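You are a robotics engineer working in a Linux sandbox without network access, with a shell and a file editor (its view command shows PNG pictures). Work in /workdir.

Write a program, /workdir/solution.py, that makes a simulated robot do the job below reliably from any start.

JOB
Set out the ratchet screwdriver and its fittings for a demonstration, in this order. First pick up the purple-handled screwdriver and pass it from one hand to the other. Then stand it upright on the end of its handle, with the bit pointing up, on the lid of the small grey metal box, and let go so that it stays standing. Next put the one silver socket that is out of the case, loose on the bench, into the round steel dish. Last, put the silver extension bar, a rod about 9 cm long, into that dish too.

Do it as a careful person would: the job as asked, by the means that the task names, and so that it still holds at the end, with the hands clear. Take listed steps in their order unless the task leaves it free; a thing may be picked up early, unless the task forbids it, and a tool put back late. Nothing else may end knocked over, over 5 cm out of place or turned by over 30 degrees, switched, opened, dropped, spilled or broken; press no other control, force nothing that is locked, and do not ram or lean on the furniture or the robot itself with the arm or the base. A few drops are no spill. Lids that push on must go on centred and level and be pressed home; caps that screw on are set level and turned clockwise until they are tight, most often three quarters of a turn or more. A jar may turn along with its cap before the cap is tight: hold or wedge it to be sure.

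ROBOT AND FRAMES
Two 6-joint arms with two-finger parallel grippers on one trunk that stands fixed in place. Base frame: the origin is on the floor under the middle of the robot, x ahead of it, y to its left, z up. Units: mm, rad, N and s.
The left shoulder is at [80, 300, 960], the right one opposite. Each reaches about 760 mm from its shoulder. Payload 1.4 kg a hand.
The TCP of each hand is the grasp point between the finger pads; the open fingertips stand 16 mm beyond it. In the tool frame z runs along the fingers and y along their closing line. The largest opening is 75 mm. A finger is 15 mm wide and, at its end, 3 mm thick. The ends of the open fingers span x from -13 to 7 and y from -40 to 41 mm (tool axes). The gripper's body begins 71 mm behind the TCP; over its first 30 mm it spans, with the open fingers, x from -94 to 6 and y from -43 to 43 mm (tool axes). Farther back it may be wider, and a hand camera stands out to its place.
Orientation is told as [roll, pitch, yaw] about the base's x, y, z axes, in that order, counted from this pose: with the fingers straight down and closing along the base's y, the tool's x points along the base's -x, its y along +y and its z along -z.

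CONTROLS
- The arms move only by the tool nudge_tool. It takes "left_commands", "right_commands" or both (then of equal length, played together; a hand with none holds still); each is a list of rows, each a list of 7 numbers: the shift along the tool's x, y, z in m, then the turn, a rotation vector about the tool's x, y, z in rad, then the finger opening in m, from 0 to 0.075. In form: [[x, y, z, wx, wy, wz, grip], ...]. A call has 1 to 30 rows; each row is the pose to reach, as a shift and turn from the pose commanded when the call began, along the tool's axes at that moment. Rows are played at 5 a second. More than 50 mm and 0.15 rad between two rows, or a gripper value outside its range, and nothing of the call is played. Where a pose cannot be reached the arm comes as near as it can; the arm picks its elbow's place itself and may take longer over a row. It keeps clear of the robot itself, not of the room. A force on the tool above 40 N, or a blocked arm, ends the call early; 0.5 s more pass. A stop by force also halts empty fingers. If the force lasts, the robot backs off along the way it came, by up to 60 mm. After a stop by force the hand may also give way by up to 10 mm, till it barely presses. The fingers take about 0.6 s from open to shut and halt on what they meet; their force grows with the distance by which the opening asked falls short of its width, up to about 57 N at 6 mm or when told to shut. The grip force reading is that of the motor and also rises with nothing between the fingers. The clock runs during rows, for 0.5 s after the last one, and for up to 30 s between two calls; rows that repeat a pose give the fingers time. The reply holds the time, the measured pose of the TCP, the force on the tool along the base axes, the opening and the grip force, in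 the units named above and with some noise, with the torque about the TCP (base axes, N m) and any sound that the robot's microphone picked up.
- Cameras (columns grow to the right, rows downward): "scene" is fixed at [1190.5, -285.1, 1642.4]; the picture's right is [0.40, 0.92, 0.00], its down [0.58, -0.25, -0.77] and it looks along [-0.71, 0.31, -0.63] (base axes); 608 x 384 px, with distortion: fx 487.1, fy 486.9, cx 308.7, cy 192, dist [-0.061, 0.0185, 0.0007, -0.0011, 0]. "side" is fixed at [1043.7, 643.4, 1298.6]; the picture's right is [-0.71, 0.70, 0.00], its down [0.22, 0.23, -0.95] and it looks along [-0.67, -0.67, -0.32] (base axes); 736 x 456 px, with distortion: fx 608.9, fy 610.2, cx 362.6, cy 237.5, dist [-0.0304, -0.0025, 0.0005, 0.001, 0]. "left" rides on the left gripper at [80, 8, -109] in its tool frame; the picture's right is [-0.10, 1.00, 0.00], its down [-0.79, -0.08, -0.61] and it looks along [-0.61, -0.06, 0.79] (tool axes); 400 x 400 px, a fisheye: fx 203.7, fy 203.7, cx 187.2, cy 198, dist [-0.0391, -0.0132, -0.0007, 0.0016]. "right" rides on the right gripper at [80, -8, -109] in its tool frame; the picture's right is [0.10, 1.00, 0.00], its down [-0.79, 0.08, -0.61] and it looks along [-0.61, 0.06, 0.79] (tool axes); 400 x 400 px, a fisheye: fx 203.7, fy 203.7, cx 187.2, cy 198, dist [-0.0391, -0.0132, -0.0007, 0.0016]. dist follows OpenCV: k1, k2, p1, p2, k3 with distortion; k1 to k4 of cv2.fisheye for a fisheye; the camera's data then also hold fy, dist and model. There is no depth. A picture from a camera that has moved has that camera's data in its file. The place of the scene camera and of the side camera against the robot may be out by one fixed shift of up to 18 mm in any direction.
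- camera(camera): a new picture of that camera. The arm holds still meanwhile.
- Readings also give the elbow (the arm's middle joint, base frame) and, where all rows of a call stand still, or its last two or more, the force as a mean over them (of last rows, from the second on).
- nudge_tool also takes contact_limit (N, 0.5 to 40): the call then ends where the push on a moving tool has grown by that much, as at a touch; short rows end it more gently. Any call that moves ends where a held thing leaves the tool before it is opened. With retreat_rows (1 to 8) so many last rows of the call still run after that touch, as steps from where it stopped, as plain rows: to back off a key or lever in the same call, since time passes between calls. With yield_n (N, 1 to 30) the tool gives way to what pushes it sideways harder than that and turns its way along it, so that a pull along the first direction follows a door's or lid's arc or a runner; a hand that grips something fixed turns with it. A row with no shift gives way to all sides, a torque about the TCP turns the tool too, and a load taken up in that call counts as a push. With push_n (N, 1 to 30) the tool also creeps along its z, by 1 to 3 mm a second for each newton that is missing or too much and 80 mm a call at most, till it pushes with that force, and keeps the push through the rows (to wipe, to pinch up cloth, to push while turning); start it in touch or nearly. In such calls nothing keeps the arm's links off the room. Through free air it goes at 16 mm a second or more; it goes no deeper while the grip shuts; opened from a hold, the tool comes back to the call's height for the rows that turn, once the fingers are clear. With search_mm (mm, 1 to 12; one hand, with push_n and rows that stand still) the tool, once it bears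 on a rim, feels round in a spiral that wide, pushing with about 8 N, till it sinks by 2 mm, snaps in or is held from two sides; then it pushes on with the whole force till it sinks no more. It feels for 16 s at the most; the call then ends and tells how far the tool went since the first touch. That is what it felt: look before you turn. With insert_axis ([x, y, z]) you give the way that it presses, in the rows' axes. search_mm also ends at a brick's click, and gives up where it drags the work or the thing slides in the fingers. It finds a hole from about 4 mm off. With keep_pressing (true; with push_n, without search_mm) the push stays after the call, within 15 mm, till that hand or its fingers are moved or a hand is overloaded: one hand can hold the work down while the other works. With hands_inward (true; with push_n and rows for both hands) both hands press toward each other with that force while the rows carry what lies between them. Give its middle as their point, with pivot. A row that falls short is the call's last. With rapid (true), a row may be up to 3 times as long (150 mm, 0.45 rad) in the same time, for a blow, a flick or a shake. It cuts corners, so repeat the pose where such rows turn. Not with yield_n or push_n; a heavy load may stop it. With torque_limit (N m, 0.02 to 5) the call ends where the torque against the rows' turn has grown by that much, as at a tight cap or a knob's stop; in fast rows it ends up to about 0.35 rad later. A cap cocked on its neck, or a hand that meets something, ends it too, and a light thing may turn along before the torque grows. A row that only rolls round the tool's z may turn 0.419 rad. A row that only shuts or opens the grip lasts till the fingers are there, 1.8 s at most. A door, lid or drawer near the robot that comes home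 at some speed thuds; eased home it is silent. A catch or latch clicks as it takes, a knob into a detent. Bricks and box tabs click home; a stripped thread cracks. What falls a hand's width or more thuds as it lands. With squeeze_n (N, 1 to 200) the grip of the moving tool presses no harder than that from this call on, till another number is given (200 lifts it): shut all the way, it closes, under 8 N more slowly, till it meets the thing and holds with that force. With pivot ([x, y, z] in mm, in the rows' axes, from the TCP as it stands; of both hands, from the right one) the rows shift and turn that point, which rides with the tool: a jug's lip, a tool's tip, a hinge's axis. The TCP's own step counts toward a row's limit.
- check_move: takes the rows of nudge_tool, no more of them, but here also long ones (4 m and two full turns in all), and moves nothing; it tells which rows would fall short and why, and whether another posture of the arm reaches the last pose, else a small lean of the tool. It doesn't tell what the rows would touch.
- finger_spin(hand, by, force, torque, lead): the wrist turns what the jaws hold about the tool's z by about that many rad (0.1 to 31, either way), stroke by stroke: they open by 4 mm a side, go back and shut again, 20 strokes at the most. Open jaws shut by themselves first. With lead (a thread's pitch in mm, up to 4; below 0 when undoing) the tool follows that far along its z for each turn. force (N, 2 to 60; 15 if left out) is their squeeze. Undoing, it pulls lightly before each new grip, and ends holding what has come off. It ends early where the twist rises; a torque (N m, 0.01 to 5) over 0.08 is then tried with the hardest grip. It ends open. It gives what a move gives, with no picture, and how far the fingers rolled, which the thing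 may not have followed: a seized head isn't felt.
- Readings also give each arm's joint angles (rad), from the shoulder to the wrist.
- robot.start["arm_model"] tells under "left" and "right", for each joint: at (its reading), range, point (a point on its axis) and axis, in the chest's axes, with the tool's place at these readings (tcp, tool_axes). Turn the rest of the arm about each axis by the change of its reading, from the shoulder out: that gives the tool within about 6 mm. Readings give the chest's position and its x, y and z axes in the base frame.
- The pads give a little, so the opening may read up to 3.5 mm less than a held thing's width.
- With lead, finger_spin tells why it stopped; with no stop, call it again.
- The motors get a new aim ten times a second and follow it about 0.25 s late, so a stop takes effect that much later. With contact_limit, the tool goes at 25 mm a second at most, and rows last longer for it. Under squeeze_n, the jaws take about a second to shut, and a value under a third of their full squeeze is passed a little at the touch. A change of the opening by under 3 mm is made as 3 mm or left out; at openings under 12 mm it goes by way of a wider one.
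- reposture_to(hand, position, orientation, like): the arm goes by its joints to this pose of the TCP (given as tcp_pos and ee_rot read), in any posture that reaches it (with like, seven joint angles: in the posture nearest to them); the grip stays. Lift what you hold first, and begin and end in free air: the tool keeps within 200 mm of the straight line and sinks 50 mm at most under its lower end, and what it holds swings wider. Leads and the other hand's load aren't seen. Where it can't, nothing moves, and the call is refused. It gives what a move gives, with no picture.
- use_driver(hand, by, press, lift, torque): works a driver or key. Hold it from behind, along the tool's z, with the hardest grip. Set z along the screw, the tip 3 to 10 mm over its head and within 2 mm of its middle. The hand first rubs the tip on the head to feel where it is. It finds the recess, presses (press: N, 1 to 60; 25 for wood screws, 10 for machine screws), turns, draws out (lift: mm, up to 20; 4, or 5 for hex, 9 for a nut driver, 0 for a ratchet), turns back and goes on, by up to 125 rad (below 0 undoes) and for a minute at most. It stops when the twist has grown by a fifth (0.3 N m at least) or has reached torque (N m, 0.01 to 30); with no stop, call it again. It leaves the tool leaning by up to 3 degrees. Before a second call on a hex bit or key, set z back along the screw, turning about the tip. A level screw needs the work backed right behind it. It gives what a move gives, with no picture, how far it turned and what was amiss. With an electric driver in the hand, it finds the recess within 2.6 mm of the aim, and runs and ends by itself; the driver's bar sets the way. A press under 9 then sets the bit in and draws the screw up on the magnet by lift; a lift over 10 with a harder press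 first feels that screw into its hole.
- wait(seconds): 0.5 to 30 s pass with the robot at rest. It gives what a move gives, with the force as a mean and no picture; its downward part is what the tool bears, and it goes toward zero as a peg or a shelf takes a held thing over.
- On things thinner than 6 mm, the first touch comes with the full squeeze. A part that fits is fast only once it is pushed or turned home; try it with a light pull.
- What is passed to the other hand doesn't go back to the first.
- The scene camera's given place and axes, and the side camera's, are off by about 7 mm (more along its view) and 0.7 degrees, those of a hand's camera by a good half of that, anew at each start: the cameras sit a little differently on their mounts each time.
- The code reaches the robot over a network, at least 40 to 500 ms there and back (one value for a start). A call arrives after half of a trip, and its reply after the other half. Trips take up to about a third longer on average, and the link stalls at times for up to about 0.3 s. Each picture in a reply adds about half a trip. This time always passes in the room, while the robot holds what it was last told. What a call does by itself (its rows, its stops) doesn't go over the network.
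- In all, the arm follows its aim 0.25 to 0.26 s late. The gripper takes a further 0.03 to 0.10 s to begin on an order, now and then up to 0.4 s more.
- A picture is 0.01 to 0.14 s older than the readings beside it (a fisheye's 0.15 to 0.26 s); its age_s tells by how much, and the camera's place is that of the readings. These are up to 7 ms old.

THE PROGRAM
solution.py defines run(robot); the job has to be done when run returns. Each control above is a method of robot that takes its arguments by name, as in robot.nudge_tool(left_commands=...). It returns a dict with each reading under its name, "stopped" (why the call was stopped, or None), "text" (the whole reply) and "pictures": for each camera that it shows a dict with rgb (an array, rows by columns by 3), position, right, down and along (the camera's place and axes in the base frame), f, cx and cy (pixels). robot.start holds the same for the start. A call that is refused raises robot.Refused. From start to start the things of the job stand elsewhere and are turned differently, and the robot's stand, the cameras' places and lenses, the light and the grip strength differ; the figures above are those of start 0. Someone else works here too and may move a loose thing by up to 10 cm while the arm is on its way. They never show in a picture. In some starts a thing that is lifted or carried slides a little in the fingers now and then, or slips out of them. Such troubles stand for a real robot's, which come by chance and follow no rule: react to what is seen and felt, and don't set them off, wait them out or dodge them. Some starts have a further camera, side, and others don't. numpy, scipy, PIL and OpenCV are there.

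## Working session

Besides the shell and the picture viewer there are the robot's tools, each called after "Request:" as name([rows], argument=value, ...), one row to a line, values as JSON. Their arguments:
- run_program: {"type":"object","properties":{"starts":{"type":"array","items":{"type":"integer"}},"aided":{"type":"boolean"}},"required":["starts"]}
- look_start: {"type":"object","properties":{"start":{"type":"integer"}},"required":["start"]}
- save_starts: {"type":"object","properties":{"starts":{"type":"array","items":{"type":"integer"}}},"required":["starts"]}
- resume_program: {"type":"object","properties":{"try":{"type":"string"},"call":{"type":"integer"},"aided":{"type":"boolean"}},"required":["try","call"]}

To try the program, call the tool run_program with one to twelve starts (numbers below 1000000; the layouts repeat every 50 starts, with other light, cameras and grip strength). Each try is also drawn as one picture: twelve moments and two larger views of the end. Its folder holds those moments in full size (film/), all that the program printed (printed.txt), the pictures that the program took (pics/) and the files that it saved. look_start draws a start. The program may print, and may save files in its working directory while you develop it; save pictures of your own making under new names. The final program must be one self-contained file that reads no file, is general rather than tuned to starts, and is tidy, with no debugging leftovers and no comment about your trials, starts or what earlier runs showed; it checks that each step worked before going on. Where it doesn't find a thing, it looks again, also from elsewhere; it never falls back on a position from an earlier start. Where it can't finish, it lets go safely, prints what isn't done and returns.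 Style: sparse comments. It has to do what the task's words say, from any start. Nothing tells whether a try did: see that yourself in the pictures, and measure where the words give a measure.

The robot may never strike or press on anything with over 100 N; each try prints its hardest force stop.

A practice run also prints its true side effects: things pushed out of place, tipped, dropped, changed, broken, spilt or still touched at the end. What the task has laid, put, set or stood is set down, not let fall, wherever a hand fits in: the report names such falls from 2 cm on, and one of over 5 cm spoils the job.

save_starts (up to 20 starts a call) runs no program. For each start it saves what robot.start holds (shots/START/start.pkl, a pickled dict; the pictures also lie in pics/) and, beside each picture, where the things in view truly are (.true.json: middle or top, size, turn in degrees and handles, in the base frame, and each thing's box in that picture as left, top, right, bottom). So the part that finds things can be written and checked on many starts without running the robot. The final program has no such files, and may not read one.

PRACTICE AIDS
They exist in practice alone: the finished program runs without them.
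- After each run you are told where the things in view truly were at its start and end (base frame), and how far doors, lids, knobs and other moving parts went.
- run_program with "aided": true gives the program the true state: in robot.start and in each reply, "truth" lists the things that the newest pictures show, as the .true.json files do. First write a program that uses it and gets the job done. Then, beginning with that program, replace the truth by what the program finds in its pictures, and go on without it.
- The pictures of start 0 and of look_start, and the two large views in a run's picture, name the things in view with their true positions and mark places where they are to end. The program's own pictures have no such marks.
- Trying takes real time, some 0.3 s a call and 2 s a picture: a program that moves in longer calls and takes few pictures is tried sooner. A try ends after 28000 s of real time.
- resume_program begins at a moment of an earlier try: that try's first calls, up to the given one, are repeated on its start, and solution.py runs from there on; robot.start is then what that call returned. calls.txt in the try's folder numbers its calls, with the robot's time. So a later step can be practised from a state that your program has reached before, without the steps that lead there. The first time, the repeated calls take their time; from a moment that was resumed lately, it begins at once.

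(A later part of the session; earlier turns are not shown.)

```bash
cd /workdir; cat > /tmp/a.py <<'E'
import pickle, json, glob, numpy as np
from PIL import Image
for s in range(30):
    d=pickle.load(open(f'shots/{s}/start.pkl','rb'))
    T={}
    for f in glob.glob(f'shots/{s}/pics/*.true.json'):
        for t in json.load(open(f))['things']: T[t['name']]=t
    print(s, list(d['pictures']), 'L',d['left_tcp_pos'],'R',d['right_tcp_pos'],'chest',d['chest position'], 'cam',d['pictures']['scene']['position'], d['pictures']['scene']['rgb'].shape, d['pictures']['scene']['f'])
    for n in T:
        t=T[n]
        if 'size' in t and 'screw' != n[-5:]: print('    ',n,t['centre'],t['size'],t['yaw'],t['tilt'],t['foot_top_z'])
E
python3 /tmp/a.py
```

```text
0 ['scene', 'right', 'left', 'side'] L [306.7, 300.0, 885.5] R [281.8, -446.3, 885.4] chest [-0.1, 0.1, 960.1] cam [1190.5 -285.1 1642.4] (384, 608, 3) 487.1
     ratchet screwdriver [452.0, -350.0, 916.0] [35.0, 34.0, 107.0] -90.0 88 [897.0, 934.0]
     box cover plate [480.0, 150.0, 941.0] [120.0, 80.0, 3.0] -90.0 0 [940.0, 943.0]
     thirteen millimetre socket [446.0, -9.0, 912.0] [18.0, 18.0, 25.0] -175.0 0 [900.0, 925.0]
     steel parts dish [717.0, 225.0, 921.0] [150.0, 146.0, 42.0] -60.0 0 [900.0, 942.0]
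     extension bar [624.0, -69.0, 906.0] [12.0, 12.0, 89.0] -90.0 92 [897.0, 914.0]
     die-cast box [480.0, 150.0, 920.0] [120.0, 80.0, 40.0] -90.0 0 [900.0, 940.0]
     cross-head bit [606.0, -350.0, 920.0] [7.0, 6.0, 25.0] -90.0 88 [916.0, 923.0]
1 ['scene', 'right', 'left', 'side'] L [305.3, 301.7, 1033.0] R [237.0, -462.5, 1034.5] chest [0.1, 0.1, 959.9] cam [ 512.6 -782.8 1568. ] (384, 608, 3) 428.1
     ratchet screwdriver [402.0, -300.0, 916.0] [35.0, 34.0, 107.0] -90.0 88 [897.0, 934.0]
     box cover plate [430.0, 200.0, 941.0] [120.0, 80.0, 3.0] -90.0 0 [940.0, 943.0]
     thirteen millimetre socket [466.0, 23.0, 912.0] [18.0, 18.0, 25.0] 0.0 0 [900.0, 925.0]
     steel parts dish [584.0, 273.0, 921.0] [150.0, 146.0, 42.0] -171.0 0 [900.0, 942.0]
     extension bar [574.0, -19.0, 906.0] [12.0, 12.0, 89.0] -90.0 92 [897.0, 914.0]
     die-cast box [430.0, 200.0, 920.0] [120.0, 80.0, 40.0] -90.0 0 [900.0, 940.0]
     cross-head bit [556.0, -300.0, 920.0] [7.0, 6.0, 25.0] -90.0 88 [916.0, 923.0]
2 ['scene', 'right', 'left', 'side'] L [305.2, 298.3, 884.9] R [306.1, -302.7, 884.4] chest [0.3, -0.2, 959.8] cam [1167.   362.8 1492.8] (384, 608, 3) 487.1
     ratchet screwdriver [452.0, -300.0, 916.0] [35.0, 34.0, 107.0] -90.0 88 [897.0, 934.0]
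     box cover plate [480.0, 200.0, 941.0] [120.0, 80.0, 3.0] -90.0 0 [940.0, 943.0]
     thirteen millimetre socket [515.0, 107.0, 912.0] [18.0, 18.0, 25.0] 148.0 0 [900.0, 925.0]
     steel parts dish [726.0, 194.0, 921.0] [150.0, 146.0, 42.0] 71.0 0 [900.0, 942.0]
     extension bar [624.0, -19.0, 906.0] [12.0, 12.0, 89.0] -90.0 92 [897.0, 914.0]
     die-cast box [480.0, 200.0, 920.0] [120.0, 80.0, 40.0] -90.0 0 [900.0, 940.0]
     cross-head bit [606.0, -300.0, 920.0] [7.0, 6.0, 25.0] -90.0 88 [916.0, 923.0]
3 ['scene', 'right', 'left', 'side'] L [305.7, 299.7, 884.9] R [259.7, -474.9, 884.8] chest [-0.0, 0.1, 960.0] cam [ 629.2 -756.2 1716.6] (384, 608, 3) 453.1
     ratchet screwdriver [452.0, -400.0, 916.0] [35.0, 34.0, 107.0] -90.0 88 [897.0, 934.0]
     box cover plate [480.0, 100.0, 941.0] [120.0, 80.0, 3.0] -90.0 0 [940.0, 943.0]
     thirteen millimetre socket [403.0, -86.0, 912.0] [18.0, 18.0, 25.0] -156.0 0 [900.0, 925.0]
     steel parts dish [790.0, 57.0, 921.0] [150.0, 146.0, 42.0] 133.0 0 [900.0, 942.0]
     extension bar [624.0, -119.0, 906.0] [12.0, 12.0, 89.0] -90.0 92 [897.0, 914.0]
     die-cast box [480.0, 100.0, 920.0] [120.0, 80.0, 40.0] -90.0 0 [900.0, 940.0]
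     cross-head bit [606.0, -400.0, 920.0] [7.0, 6.0, 25.0] -90.0 88 [916.0, 923.0]
4 ['scene', 'right', 'left', 'side'] L [307.1, 299.5, 885.1] R [302.8, -298.5, 884.9] chest [0.0, -0.2, 959.9] cam [1183.4  161.8 1610.5] (384, 608, 3) 419.9
     ratchet screwdriver [452.0, -300.0, 916.0] [35.0, 34.0, 107.0] -90.0 88 [897.0, 934.0]
     box cover plate [480.0, 200.0, 941.0] [120.0, 80.0, 3.0] -90.0 0 [940.0, 943.0]
     thirteen millimetre socket [475.0, -76.0, 912.0] [18.0, 18.0, 25.0] 133.0 0 [900.0, 925.0]
     steel parts dish [768.0, 136.0, 921.0] [150.0, 146.0, 42.0] -175.0 0 [900.0, 942.0]
     extension bar [624.0, -19.0, 906.0] [12.0, 12.0, 89.0] -90.0 92 [897.0, 914.0]
     die-cast box [480.0, 200.0, 920.0] [120.0, 80.0, 40.0] -90.0 0 [900.0, 940.0]
     cross-head bit [606.0, -300.0, 920.0] [7.0, 6.0, 25.0] -90.0 88 [916.0, 923.0]
5 ['scene', 'right', 'left', 'side'] L [306.5, 300.3, 884.2] R [303.1, -302.2, 884.4] chest [-0.1, -0.3, 960.1] cam [1131.1  343.4 1544.3] (384, 608, 3) 446.2
     ratchet screwdriver [452.0, -300.0, 916.0] [35.0, 34.0, 107.0] -90.0 88 [897.0, 934.0]
     box cover plate [480.0, 200.0, 941.0] [120.0, 80.0, 3.0] -90.0 0 [940.0, 943.0]
     thirteen millimetre socket [532.0, -43.0, 912.0] [18.0, 18.0, 25.0] -90.0 0 [900.0, 925.0]
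     steel parts dish [732.0, 224.0, 921.0] [150.0, 146.0, 42.0] -93.0 0 [900.0, 942.0]
     extension bar [624.0, -19.0, 906.0] [12.0, 12.0, 89.0] -90.0 92 [897.0, 914.0]
     die-cast box [480.0, 200.0, 920.0] [120.0, 80.0, 40.0] -90.0 0 [900.0, 940.0]
     cross-head bit [606.0, -300.0, 920.0] [7.0, 6.0, 25.0] -90.0 88 [916.0, 923.0]
6 ['scene', 'right', 'left', 'side'] L [307.0, 299.7, 885.0] R [264.7, -469.5, 885.5] chest [0.1, 0.1, 959.7] cam [1309.9 -275.  1529.5] (384, 608, 3) 487.1
     ratchet screwdriver [452.0, -400.0, 916.0] [35.0, 34.0, 107.0] -90.0 88 [897.0, 934.0]
     box cover plate [480.0, 100.0, 941.0] [120.0, 80.0, 3.0] -90.0 0 [940.0, 943.0]
     thirteen millimetre socket [455.0, -51.0, 912.0] [18.0, 18.0, 25.0] 137.0 0 [900.0, 925.0]
     steel parts dish [768.0, 105.0, 921.0] [150.0, 146.0, 42.0] -83.0 0 [900.0, 942.0]
     extension bar [624.0, -119.0, 906.0] [12.0, 12.0, 89.0] -90.0 92 [897.0, 914.0]
     die-cast box [480.0, 100.0, 920.0] [120.0, 80.0, 40.0] -90.0 0 [900.0, 940.0]
     cross-head bit [606.0, -400.0, 920.0] [7.0, 6.0, 25.0] -90.0 88 [916.0, 923.0]
7 ['scene', 'right', 'left', 'side'] L [307.6, 302.5, 890.0] R [311.3, -303.3, 887.4] chest [-0.0, 0.1, 959.9] cam [1044.9 -356.9 1617.7] (384, 608, 3) 487.1
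     ratchet screwdriver [452.0, -300.0, 916.0] [35.0, 34.0, 107.0] -90.0 88 [897.0, 934.0]
     box cover plate [480.0, 200.0, 941.0] [120.0, 80.0, 3.0] -90.0 0 [940.0, 943.0]
     thirteen millimetre socket [548.0, 124.0, 912.0] [18.0, 18.0, 25.0] -107.0 0 [900.0, 925.0]
     steel parts dish [672.0, 282.0, 921.0] [150.0, 146.0, 42.0] -122.0 0 [900.0, 942.0]
     extension bar [624.0, -19.0, 906.0] [12.0, 12.0, 89.0] -90.0 92 [897.0, 914.0]
     die-cast box [480.0, 200.0, 920.0] [120.0, 80.0, 40.0] -90.0 0 [900.0, 940.0]
     cross-head bit [606.0, -300.0, 920.0] [7.0, 6.0, 25.0] -90.0 88 [916.0, 923.0]
8 ['scene', 'right', 'left', 'side'] L [304.6, 297.8, 887.9] R [269.2, -465.1, 885.8] chest [0.0, 0.1, 960.0] cam [ 497.5  619.7 1658.1] (384, 608, 3) 487.1
     ratchet screwdriver [452.0, -400.0, 916.0] [35.0, 34.0, 107.0] -90.0 88 [897.0, 934.0]
     box cover plate [480.0, 100.0, 941.0] [120.0, 80.0, 3.0] -90.0 0 [940.0, 943.0]
     thirteen millimetre socket [549.0, 25.0, 912.0] [18.0, 18.0, 25.0] 140.0 0 [900.0, 925.0]
     steel parts dish [707.0, 78.0, 921.0] [150.0, 146.0, 42.0] -92.0 0 [900.0, 942.0]
     extension bar [624.0, -119.0, 906.0] [12.0, 12.0, 89.0] -90.0 92 [897.0, 914.0]
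     die-cast box [480.0, 100.0, 920.0] [120.0, 80.0, 40.0] -90.0 0 [900.0, 940.0]
     cross-head bit [606.0, -400.0, 920.0] [7.0, 6.0, 25.0] -90.0 88 [916.0, 923.0]
9 ['scene', 'right', 'left', 'side'] L [306.8, 302.6, 885.0] R [266.3, -465.9, 884.5] chest [0.1, -0.2, 959.9] cam [ 813.3  504.6 1601.3] (384, 608, 3) 487.1
     ratchet screwdriver [452.0, -400.0, 916.0] [35.0, 34.0, 107.0] -90.0 88 [897.0, 934.0]
     box cover plate [480.0, 100.0, 941.0] [120.0, 80.0, 3.0] -90.0 0 [940.0, 943.0]
     thirteen millimetre socket [378.0, -76.0, 912.0] [18.0, 18.0, 25.0] -41.0 0 [900.0, 925.0]
     steel parts dish [625.0, 143.0, 921.0] [150.0, 146.0, 42.0] 93.0 0 [900.0, 942.0]
     extension bar [624.0, -119.0, 906.0] [12.0, 12.0, 89.0] -90.0 92 [897.0, 914.0]
     die-cast box [480.0, 100.0, 920.0] [120.0, 80.0, 40.0] -90.0 0 [900.0, 940.0]
     cross-head bit [606.0, -400.0, 920.0] [7.0, 6.0, 25.0] -90.0 88 [916.0, 923.0]
10 ['scene', 'right', 'left', 'side'] L [304.8, 298.4, 884.7] R [305.8, -302.4, 884.6] chest [-0.1, 0.0, 960.2] cam [ 769.5 -380.3 1774. ] (384, 608, 3) 441.8
     ratchet screwdriver [452.0, -250.0, 916.0] [35.0, 34.0, 107.0] -90.0 88 [897.0, 934.0]
     box cover plate [480.0, 250.0, 941.0] [120.0, 80.0, 3.0] -90.0 0 [940.0, 943.0]
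     thirteen millimetre socket [446.0, 54.0, 912.0] [18.0, 18.0, 25.0] -19.0 0 [900.0, 925.0]
     steel parts dish [673.0, 283.0, 921.0] [150.0, 146.0, 42.0] 126.0 0 [900.0, 942.0]
     extension bar [624.0, 31.0, 906.0] [12.0, 12.0, 89.0] -90.0 92 [897.0, 914.0]
     die-cast box [480.0, 250.0, 920.0] [120.0, 80.0, 40.0] -90.0 0 [900.0, 940.0]
     cross-head bit [606.0, -250.0, 920.0] [7.0, 6.0, 25.0] -90.0 88 [916.0, 923.0]
11 ['scene', 'right', 'left', 'side'] L [306.0, 301.0, 884.7] R [271.6, -461.4, 884.9] chest [-0.1, -0.0, 960.0] cam [ 433.8 -627.5 1812.5] (384, 608, 3) 425.9
     ratchet screwdriver [452.0, -350.0, 916.0] [35.0, 34.0, 107.0] -90.0 88 [897.0, 934.0]
     box cover plate [480.0, 150.0, 941.0] [120.0, 80.0, 3.0] -90.0 0 [940.0, 943.0]
     thirteen millimetre socket [436.0, -73.0, 912.0] [18.0, 18.0, 25.0] 46.0 0 [900.0, 925.0]
     steel parts dish [761.0, 108.0, 921.0] [150.0, 146.0, 42.0] 27.0 0 [900.0, 942.0]
     extension bar [624.0, -69.0, 906.0] [12.0, 12.0, 89.0] -90.0 92 [897.0, 914.0]
     die-cast box [480.0, 150.0, 920.0] [120.0, 80.0, 40.0] -90.0 0 [900.0, 940.0]
     cross-head bit [606.0, -350.0, 920.0] [7.0, 6.0, 25.0] -90.0 88 [916.0, 923.0]
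12 ['scene', 'right', 'left', 'side'] L [302.5, 299.9, 887.8] R [308.4, -299.3, 884.5] chest [-0.0, -0.1, 960.0] cam [ 919.7  633.1 1540.3] (384, 608, 3) 434.7
     ratchet screwdriver [452.0, -250.0, 916.0] [35.0, 34.0, 107.0] -90.0 88 [897.0, 934.0]
     box cover plate [480.0, 250.0, 941.0] [120.0, 80.0, 3.0] -90.0 0 [940.0, 943.0]
     thirteen millimetre socket [446.0, -52.0, 912.0] [18.0, 18.0, 25.0] 119.0 0 [900.0, 925.0]
     steel parts dish [802.0, 221.0, 921.0] [150.0, 146.0, 42.0] 22.0 0 [900.0, 942.0]
     extension bar [624.0, 31.0, 906.0] [12.0, 12.0, 89.0] -90.0 92 [897.0, 914.0]
     die-cast box [480.0, 250.0, 920.0] [120.0, 80.0, 40.0] -90.0 0 [900.0, 940.0]
     cross-head bit [606.0, -250.0, 920.0] [7.0, 6.0, 25.0] -90.0 88 [916.0, 923.0]
13 ['scene', 'right', 'left', 'side'] L [306.8, 299.1, 885.1] R [252.3, -482.1, 884.8] chest [0.1, 0.0, 959.8] cam [1034.9  170.7 1825.5] (384, 608, 3) 470.1
     ratchet screwdriver [452.0, -400.0, 916.0] [35.0, 34.0, 107.0] -90.0 88 [897.0, 934.0]
     box cover plate [480.0, 100.0, 941.0] [120.0, 80.0, 3.0] -90.0 0 [940.0, 943.0]
     thirteen millimetre socket [501.0, -161.0, 912.0] [18.0, 18.0, 25.0] 84.0 0 [900.0, 925.0]
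     steel parts dish [733.0, 40.0, 921.0] [150.0, 146.0, 42.0] 111.0 0 [900.0, 942.0]
     extension bar [624.0, -119.0, 906.0] [12.0, 12.0, 89.0] -90.0 92 [897.0, 914.0]
     die-cast box [480.0, 100.0, 920.0] [120.0, 80.0, 40.0] -90.0 0 [900.0, 940.0]
     cross-head bit [606.0, -400.0, 920.0] [7.0, 6.0, 25.0] -90.0 88 [916.0, 923.0]
14 ['scene', 'right', 'left', 'side'] L [303.3, 300.2, 887.9] R [306.2, -302.7, 884.5] chest [0.1, 0.1, 959.8] cam [ 937.9 -357.6 1783.2] (384, 608, 3) 470.5
     ratchet screwdriver [452.0, -300.0, 916.0] [35.0, 34.0, 107.0] -90.0 88 [897.0, 934.0]
     box cover plate [480.0, 200.0, 941.0] [120.0, 80.0, 3.0] -90.0 0 [940.0, 943.0]
     thirteen millimetre socket [496.0, 112.0, 912.0] [18.0, 18.0, 25.0] -96.0 0 [900.0, 925.0]
     steel parts dish [791.0, 145.0, 921.0] [150.0, 146.0, 42.0] 133.0 0 [900.0, 942.0]
     extension bar [624.0, -19.0, 906.0] [12.0, 12.0, 89.0] -90.0 92 [897.0, 914.0]
     die-cast box [480.0, 200.0, 920.0] [120.0, 80.0, 40.0] -90.0 0 [900.0, 940.0]
     cross-head bit [606.0, -300.0, 920.0] [7.0, 6.0, 25.0] -90.0 88 [916.0, 923.0]
15 ['scene', 'right', 'left', 'side'] L [305.7, 301.8, 1033.1] R [237.9, -460.9, 1033.9] chest [-0.0, -0.0, 960.0] cam [1415.1   28.2 1837.6] (384, 608, 3) 487.1
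     ratchet screwdriver [402.0, -300.0, 916.0] [35.0, 34.0, 107.0] -90.0 88 [897.0, 934.0]
     box cover plate [430.0, 200.0, 941.0] [120.0, 80.0, 3.0] -90.0 0 [940.0, 943.0]
     thirteen millimetre socket [487.0, -94.0, 912.0] [18.0, 18.0, 25.0] -36.0 0 [900.0, 925.0]
     steel parts dish [645.0, 115.0, 921.0] [150.0, 146.0, 42.0] -162.0 0 [900.0, 942.0]
     extension bar [574.0, -19.0, 906.0] [12.0, 12.0, 89.0] -90.0 92 [897.0, 914.0]
     die-cast box [430.0, 200.0, 920.0] [120.0, 80.0, 40.0] -90.0 0 [900.0, 940.0]
     cross-head bit [556.0, -300.0, 920.0] [7.0, 6.0, 25.0] -90.0 88 [916.0, 923.0]
16 ['scene', 'right', 'left', 'side'] L [305.9, 298.0, 885.4] R [306.4, -298.7, 884.4] chest [0.3, -0.1, 960.0] cam [1073.7  486.  1485. ] (384, 608, 3) 487.1
     ratchet screwdriver [452.0, -300.0, 916.0] [35.0, 34.0, 107.0] -90.0 88 [897.0, 934.0]
     box cover plate [480.0, 200.0, 941.0] [120.0, 80.0, 3.0] -90.0 0 [940.0, 943.0]
     thirteen millimetre socket [580.0, 84.0, 912.0] [18.0, 18.0, 25.0] -47.0 0 [900.0, 925.0]
     steel parts dish [723.0, 129.0, 921.0] [150.0, 146.0, 42.0] 168.0 0 [900.0, 942.0]
     extension bar [624.0, -19.0, 906.0] [12.0, 12.0, 89.0] -90.0 92 [897.0, 914.0]
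     die-cast box [480.0, 200.0, 920.0] [120.0, 80.0, 40.0] -90.0 0 [900.0, 940.0]
     cross-head bit [606.0, -300.0, 920.0] [7.0, 6.0, 25.0] -90.0 88 [916.0, 923.0]
17 ['scene', 'right', 'left', 'side'] L [306.4, 299.8, 884.7] R [262.3, -473.4, 884.9] chest [-0.0, 0.0, 959.9] cam [1002.7 -202.  1812.6] (384, 608, 3) 487.1
     ratchet screwdriver [452.0, -400.0, 916.0] [35.0, 34.0, 107.0] -90.0 88 [897.0, 934.0]
     box cover plate [480.0, 100.0, 941.0] [120.0, 80.0, 3.0] -90.0 0 [940.0, 943.0]
     thirteen millimetre socket [505.0, -128.0, 912.0] [18.0, 18.0, 25.0] -168.0 0 [900.0, 925.0]
     steel parts dish [637.0, 134.0, 921.0] [150.0, 146.0, 42.0] -156.0 0 [900.0, 942.0]
     extension bar [624.0, -119.0, 906.0] [12.0, 12.0, 89.0] -90.0 92 [897.0, 914.0]
     die-cast box [480.0, 100.0, 920.0] [120.0, 80.0, 40.0] -90.0 0 [900.0, 940.0]
     cross-head bit [606.0, -400.0, 920.0] [7.0, 6.0, 25.0] -90.0 88 [916.0, 923.0]
18 ['scene', 'right', 'left', 'side'] L [305.2, 300.5, 884.6] R [294.0, -561.8, 885.6] chest [0.0, -0.0, 959.9] cam [1318.2  111.3 2028.2] (384, 608, 3) 487.1
     ratchet screwdriver [452.0, -500.0, 916.0] [35.0, 34.0, 107.0] -90.0 88 [897.0, 934.0]
     box cover plate [480.0, 0.0, 941.0] [120.0, 80.0, 3.0] -90.0 0 [940.0, 943.0]
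     thirteen millimetre socket [382.0, -147.0, 912.0] [18.0, 18.0, 25.0] -32.0 0 [900.0, 925.0]
     steel parts dish [728.0, 63.0, 921.0] [150.0, 146.0, 42.0] 57.0 0 [900.0, 942.0]
     extension bar [624.0, -219.0, 906.0] [12.0, 12.0, 89.0] -90.0 92 [897.0, 914.0]
     cross-head bit [606.0, -500.0, 920.0] [7.0, 6.0, 25.0] -90.0 88 [916.0, 923.0]
     die-cast box [480.0, 0.0, 920.0] [120.0, 80.0, 40.0] -90.0 0 [900.0, 940.0]
19 ['scene', 'right', 'left', 'side'] L [306.5, 302.2, 884.9] R [306.1, -302.5, 884.2] chest [-0.0, -0.1, 959.8] cam [ 883.9  411.6 1735.6] (384, 608, 3) 427.5
     ratchet screwdriver [452.0, -300.0, 916.0] [35.0, 34.0, 107.0] -90.0 88 [897.0, 934.0]
     box cover plate [480.0, 200.0, 941.0] [120.0, 80.0, 3.0] -90.0 0 [940.0, 943.0]
     thirteen millimetre socket [512.0, -94.0, 912.0] [18.0, 18.0, 25.0] 49.0 0 [900.0, 925.0]
     steel parts dish [736.0, 181.0, 921.0] [150.0, 146.0, 42.0] -28.0 0 [900.0, 942.0]
     extension bar [624.0, -19.0, 906.0] [12.0, 12.0, 89.0] -90.0 92 [897.0, 914.0]
     die-cast box [480.0, 200.0, 920.0] [120.0, 80.0, 40.0] -90.0 0 [900.0, 940.0]
     cross-head bit [606.0, -300.0, 920.0] [7.0, 6.0, 25.0] -90.0 88 [916.0, 923.0]
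20 ['scene', 'right', 'left', 'side'] L [306.4, 300.3, 885.1] R [267.6, -466.2, 885.3] chest [-0.2, -0.1, 960.0] cam [1258.7  119.5 1544.7] (384, 608, 3) 487.1
     ratchet screwdriver [452.0, -400.0, 916.0] [35.0, 34.0, 107.0] -90.0 88 [897.0, 934.0]
     box cover plate [480.0, 100.0, 941.0] [120.0, 80.0, 3.0] -90.0 0 [940.0, 943.0]
     thirteen millimetre socket [475.0, -90.0, 912.0] [18.0, 18.0, 25.0] 44.0 0 [900.0, 925.0]
     steel parts dish [674.0, 174.0, 921.0] [150.0, 146.0, 42.0] -130.0 0 [900.0, 942.0]
     extension bar [624.0, -119.0, 906.0] [12.0, 12.0, 89.0] -90.0 92 [897.0, 914.0]
     die-cast box [480.0, 100.0, 920.0] [120.0, 80.0, 40.0] -90.0 0 [900.0, 940.0]
     cross-head bit [606.0, -400.0, 920.0] [7.0, 6.0, 25.0] -90.0 88 [916.0, 923.0]
21 ['scene', 'right', 'left', 'side'] L [302.3, 300.1, 891.1] R [278.8, -453.4, 885.9] chest [-0.0, -0.1, 960.1] cam [1244.9  -71.3 1526.6] (384, 608, 3) 476.2
     ratchet screwdriver [452.0, -350.0, 916.0] [35.0, 34.0, 107.0] -90.0 88 [897.0, 934.0]
     box cover plate [480.0, 150.0, 941.0] [120.0, 80.0, 3.0] -90.0 0 [940.0, 943.0]
     thirteen millimetre socket [411.0, -22.0, 912.0] [18.0, 18.0, 25.0] 115.0 0 [900.0, 925.0]
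     steel parts dish [691.0, 155.0, 921.0] [150.0, 146.0, 42.0] -134.0 0 [900.0, 942.0]
     extension bar [624.0, -69.0, 906.0] [12.0, 12.0, 89.0] -90.0 92 [897.0, 914.0]
     die-cast box [480.0, 150.0, 920.0] [120.0, 80.0, 40.0] -90.0 0 [900.0, 940.0]
     cross-head bit [606.0, -350.0, 920.0] [7.0, 6.0, 25.0] -90.0 88 [916.0, 923.0]
22 ['scene', 'right', 'left', 'side'] L [305.8, 300.1, 885.2] R [307.3, -298.9, 884.5] chest [-0.0, -0.3, 960.0] cam [ 970.5  481.1 1548.3] (384, 608, 3) 425.3
     ratchet screwdriver [452.0, -250.0, 916.0] [35.0, 34.0, 107.0] -90.0 88 [897.0, 934.0]
     box cover plate [480.0, 250.0, 941.0] [120.0, 80.0, 3.0] -90.0 0 [940.0, 943.0]
     thirteen millimetre socket [364.0, 114.0, 912.0] [18.0, 18.0, 25.0] -66.0 0 [900.0, 925.0]
     steel parts dish [649.0, 302.0, 921.0] [150.0, 146.0, 42.0] -167.0 0 [900.0, 942.0]
     extension bar [624.0, 31.0, 906.0] [12.0, 12.0, 89.0] -90.0 92 [897.0, 914.0]
     die-cast box [480.0, 250.0, 920.0] [120.0, 80.0, 40.0] -90.0 0 [900.0, 940.0]
     cross-head bit [606.0, -250.0, 920.0] [7.0, 6.0, 25.0] -90.0 88 [916.0, 923.0]
23 ['scene', 'right', 'left', 'side'] L [306.1, 298.2, 884.9] R [254.8, -480.7, 885.8] chest [0.0, 0.2, 960.1] cam [ 328.1  614.3 1629.5] (384, 608, 3) 487.1
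     ratchet screwdriver [452.0, -400.0, 916.0] [35.0, 34.0, 107.0] -90.0 88 [897.0, 934.0]
     box cover plate [480.0, 100.0, 941.0] [120.0, 80.0, 3.0] -90.0 0 [940.0, 943.0]
     thirteen millimetre socket [389.0, -132.0, 912.0] [18.0, 18.0, 25.0] 130.0 0 [900.0, 925.0]
     steel parts dish [687.0, 52.0, 921.0] [150.0, 146.0, 42.0] -172.0 0 [900.0, 942.0]
     extension bar [624.0, -119.0, 906.0] [12.0, 12.0, 89.0] -90.0 92 [897.0, 914.0]
     die-cast box [480.0, 100.0, 920.0] [120.0, 80.0, 40.0] -90.0 0 [900.0, 940.0]
     cross-head bit [606.0, -400.0, 920.0] [7.0, 6.0, 25.0] -90.0 88 [916.0, 923.0]
24 ['scene', 'right', 'left', 'side'] L [302.6, 300.7, 889.9] R [307.0, -302.3, 884.5] chest [-0.1, 0.1, 960.1] cam [1577.4   40.2 1665.3] (384, 608, 3) 487.1
     ratchet screwdriver [452.0, -300.0, 916.0] [35.0, 34.0, 107.0] -90.0 88 [897.0, 934.0]
     box cover plate [480.0, 200.0, 941.0] [120.0, 80.0, 3.0] -90.0 0 [940.0, 943.0]
     thirteen millimetre socket [517.0, 111.0, 912.0] [18.0, 18.0, 25.0] 170.0 0 [900.0, 925.0]
     steel parts dish [720.0, 232.0, 921.0] [150.0, 146.0, 42.0] -128.0 0 [900.0, 942.0]
     extension bar [624.0, -19.0, 906.0] [12.0, 12.0, 89.0] -90.0 92 [897.0, 914.0]
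     die-cast box [480.0, 200.0, 920.0] [120.0, 80.0, 40.0] -90.0 0 [900.0, 940.0]
     cross-head bit [606.0, -300.0, 920.0] [7.0, 6.0, 25.0] -90.0 88 [916.0, 923.0]
25 ['scene', 'right', 'left', 'side'] L [303.4, 300.1, 890.7] R [276.3, -577.8, 889.1] chest [-0.1, 0.0, 960.0] cam [1195.7 -543.5 1523. ] (384, 608, 3) 487.1
     ratchet screwdriver [452.0, -500.0, 916.0] [35.0, 34.0, 107.0] -90.0 88 [897.0, 934.0]
     box cover plate [480.0, 0.0, 941.0] [120.0, 80.0, 3.0] -90.0 0 [940.0, 943.0]
     thirteen millimetre socket [368.0, -223.0, 912.0] [18.0, 18.0, 25.0] -69.0 0 [900.0, 925.0]
     steel parts dish [762.0, -18.0, 921.0] [150.0, 146.0, 42.0] 89.0 0 [900.0, 942.0]
     extension bar [624.0, -219.0, 906.0] [12.0, 12.0, 89.0] -90.0 92 [897.0, 914.0]
     cross-head bit [606.0, -500.0, 920.0] [7.0, 6.0, 25.0] -90.0 88 [916.0, 923.0]
     die-cast box [480.0, 0.0, 920.0] [120.0, 80.0, 40.0] -90.0 0 [900.0, 940.0]
26 ['scene', 'right', 'left', 'side'] L [305.8, 298.1, 885.1] R [306.6, -298.7, 884.4] chest [0.1, 0.1, 960.0] cam [1091.3 -484.2 1543.6] (384, 608, 3) 487.1
     ratchet screwdriver [452.0, -300.0, 916.0] [35.0, 34.0, 107.0] -90.0 88 [897.0, 934.0]
     box cover plate [480.0, 200.0, 941.0] [120.0, 80.0, 3.0] -90.0 0 [940.0, 943.0]
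     thirteen millimetre socket [601.0, 92.0, 912.0] [18.0, 18.0, 25.0] 100.0 0 [900.0, 925.0]
     steel parts dish [783.0, 165.0, 921.0] [150.0, 146.0, 42.0] -178.0 0 [900.0, 942.0]
     extension bar [624.0, -19.0, 906.0] [12.0, 12.0, 89.0] -90.0 92 [897.0, 914.0]
     die-cast box [480.0, 200.0, 920.0] [120.0, 80.0, 40.0] -90.0 0 [900.0, 940.0]
     cross-head bit [606.0, -300.0, 920.0] [7.0, 6.0, 25.0] -90.0 88 [916.0, 923.0]
27 ['scene', 'right', 'left', 'side'] L [307.8, 301.0, 884.5] R [256.8, -476.2, 884.4] chest [0.1, -0.0, 960.0] cam [ 162.8 -534.8 1805.8] (384, 608, 3) 396.9
     ratchet screwdriver [452.0, -400.0, 916.0] [35.0, 34.0, 107.0] -90.0 88 [897.0, 934.0]
     box cover plate [480.0, 100.0, 941.0] [120.0, 80.0, 3.0] -90.0 0 [940.0, 943.0]
     thirteen millimetre socket [402.0, -126.0, 912.0] [18.0, 18.0, 25.0] -118.0 0 [900.0, 925.0]
     steel parts dish [636.0, 88.0, 921.0] [150.0, 146.0, 42.0] -150.0 0 [900.0, 942.0]
     extension bar [624.0, -119.0, 906.0] [12.0, 12.0, 89.0] -90.0 92 [897.0, 914.0]
     die-cast box [480.0, 100.0, 920.0] [120.0, 80.0, 40.0] -90.0 0 [900.0, 940.0]
     cross-head bit [606.0, -400.0, 920.0] [7.0, 6.0, 25.0] -90.0 88 [916.0, 923.0]
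28 ['scene', 'right', 'left', 'side'] L [305.6, 300.2, 885.4] R [306.9, -302.2, 884.4] chest [-0.2, -0.1, 960.1] cam [ 764.2  529.1 1643.9] (384, 608, 3) 480.2
     ratchet screwdriver [452.0, -250.0, 916.0] [35.0, 34.0, 107.0] -90.0 88 [897.0, 934.0]
     box cover plate [480.0, 250.0, 941.0] [120.0, 80.0, 3.0] -90.0 0 [940.0, 943.0]
     thirteen millimetre socket [388.0, 185.0, 912.0] [18.0, 18.0, 25.0] 133.0 0 [900.0, 925.0]
     steel parts dish [726.0, 201.0, 921.0] [150.0, 146.0, 42.0] -176.0 0 [900.0, 942.0]
     extension bar [624.0, 31.0, 906.0] [12.0, 12.0, 89.0] -90.0 92 [897.0, 914.0]
     die-cast box [480.0, 250.0, 920.0] [120.0, 80.0, 40.0] -90.0 0 [900.0, 940.0]
     cross-head bit [606.0, -250.0, 920.0] [7.0, 6.0, 25.0] -90.0 88 [916.0, 923.0]
29 ['scene', 'right', 'left', 'side'] L [306.2, 300.2, 885.2] R [307.3, -302.3, 884.8] chest [-0.0, -0.0, 960.0] cam [ 989.4  194.5 1688.7] (384, 608, 3) 487.1
     ratchet screwdriver [452.0, -300.0, 916.0] [35.0, 34.0, 107.0] -90.0 88 [897.0, 934.0]
     box cover plate [480.0, 200.0, 941.0] [120.0, 80.0, 3.0] -90.0 0 [940.0, 943.0]
     thirteen millimetre socket [552.0, -74.0, 912.0] [18.0, 18.0, 25.0] -154.0 0 [900.0, 925.0]
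     steel parts dish [631.0, 117.0, 921.0] [150.0, 146.0, 42.0] -78.0 0 [900.0, 942.0]
     extension bar [624.0, -19.0, 906.0] [12.0, 12.0, 89.0] -90.0 92 [897.0, 914.0]
     die-cast box [480.0, 200.0, 920.0] [120.0, 80.0, 40.0] -90.0 0 [900.0, 940.0]
     cross-head bit [606.0, -300.0, 920.0] [7.0, 6.0, 25.0] -90.0 88 [916.0, 923.0]
```

```bash
cd /workdir; cat > /tmp/b.py <<'E'
import pickle, numpy as np, cv2
for k in range(3):
    ims=[]
    for s in range(k*10,k*10+10):
        d=pickle.load(open(f'shots/{s}/start.pkl','rb'))
        im=d['pictures']['scene']['rgb'][:,:,::-1].copy()
        cv2.putText(im,str(s),(5,25),0,0.8,(0,255,0),2)
        ims.append(cv2.resize(im,(608,384)))
    ims+= [np.zeros_like(ims[0])]*2
    cv2.imwrite(f'/tmp/m{k}.png',np.vstack([np.hstack(ims[i*3:i*3+3]) for i in range(4)]))
E
python3 /tmp/b.py
```

```text
(no output)
```

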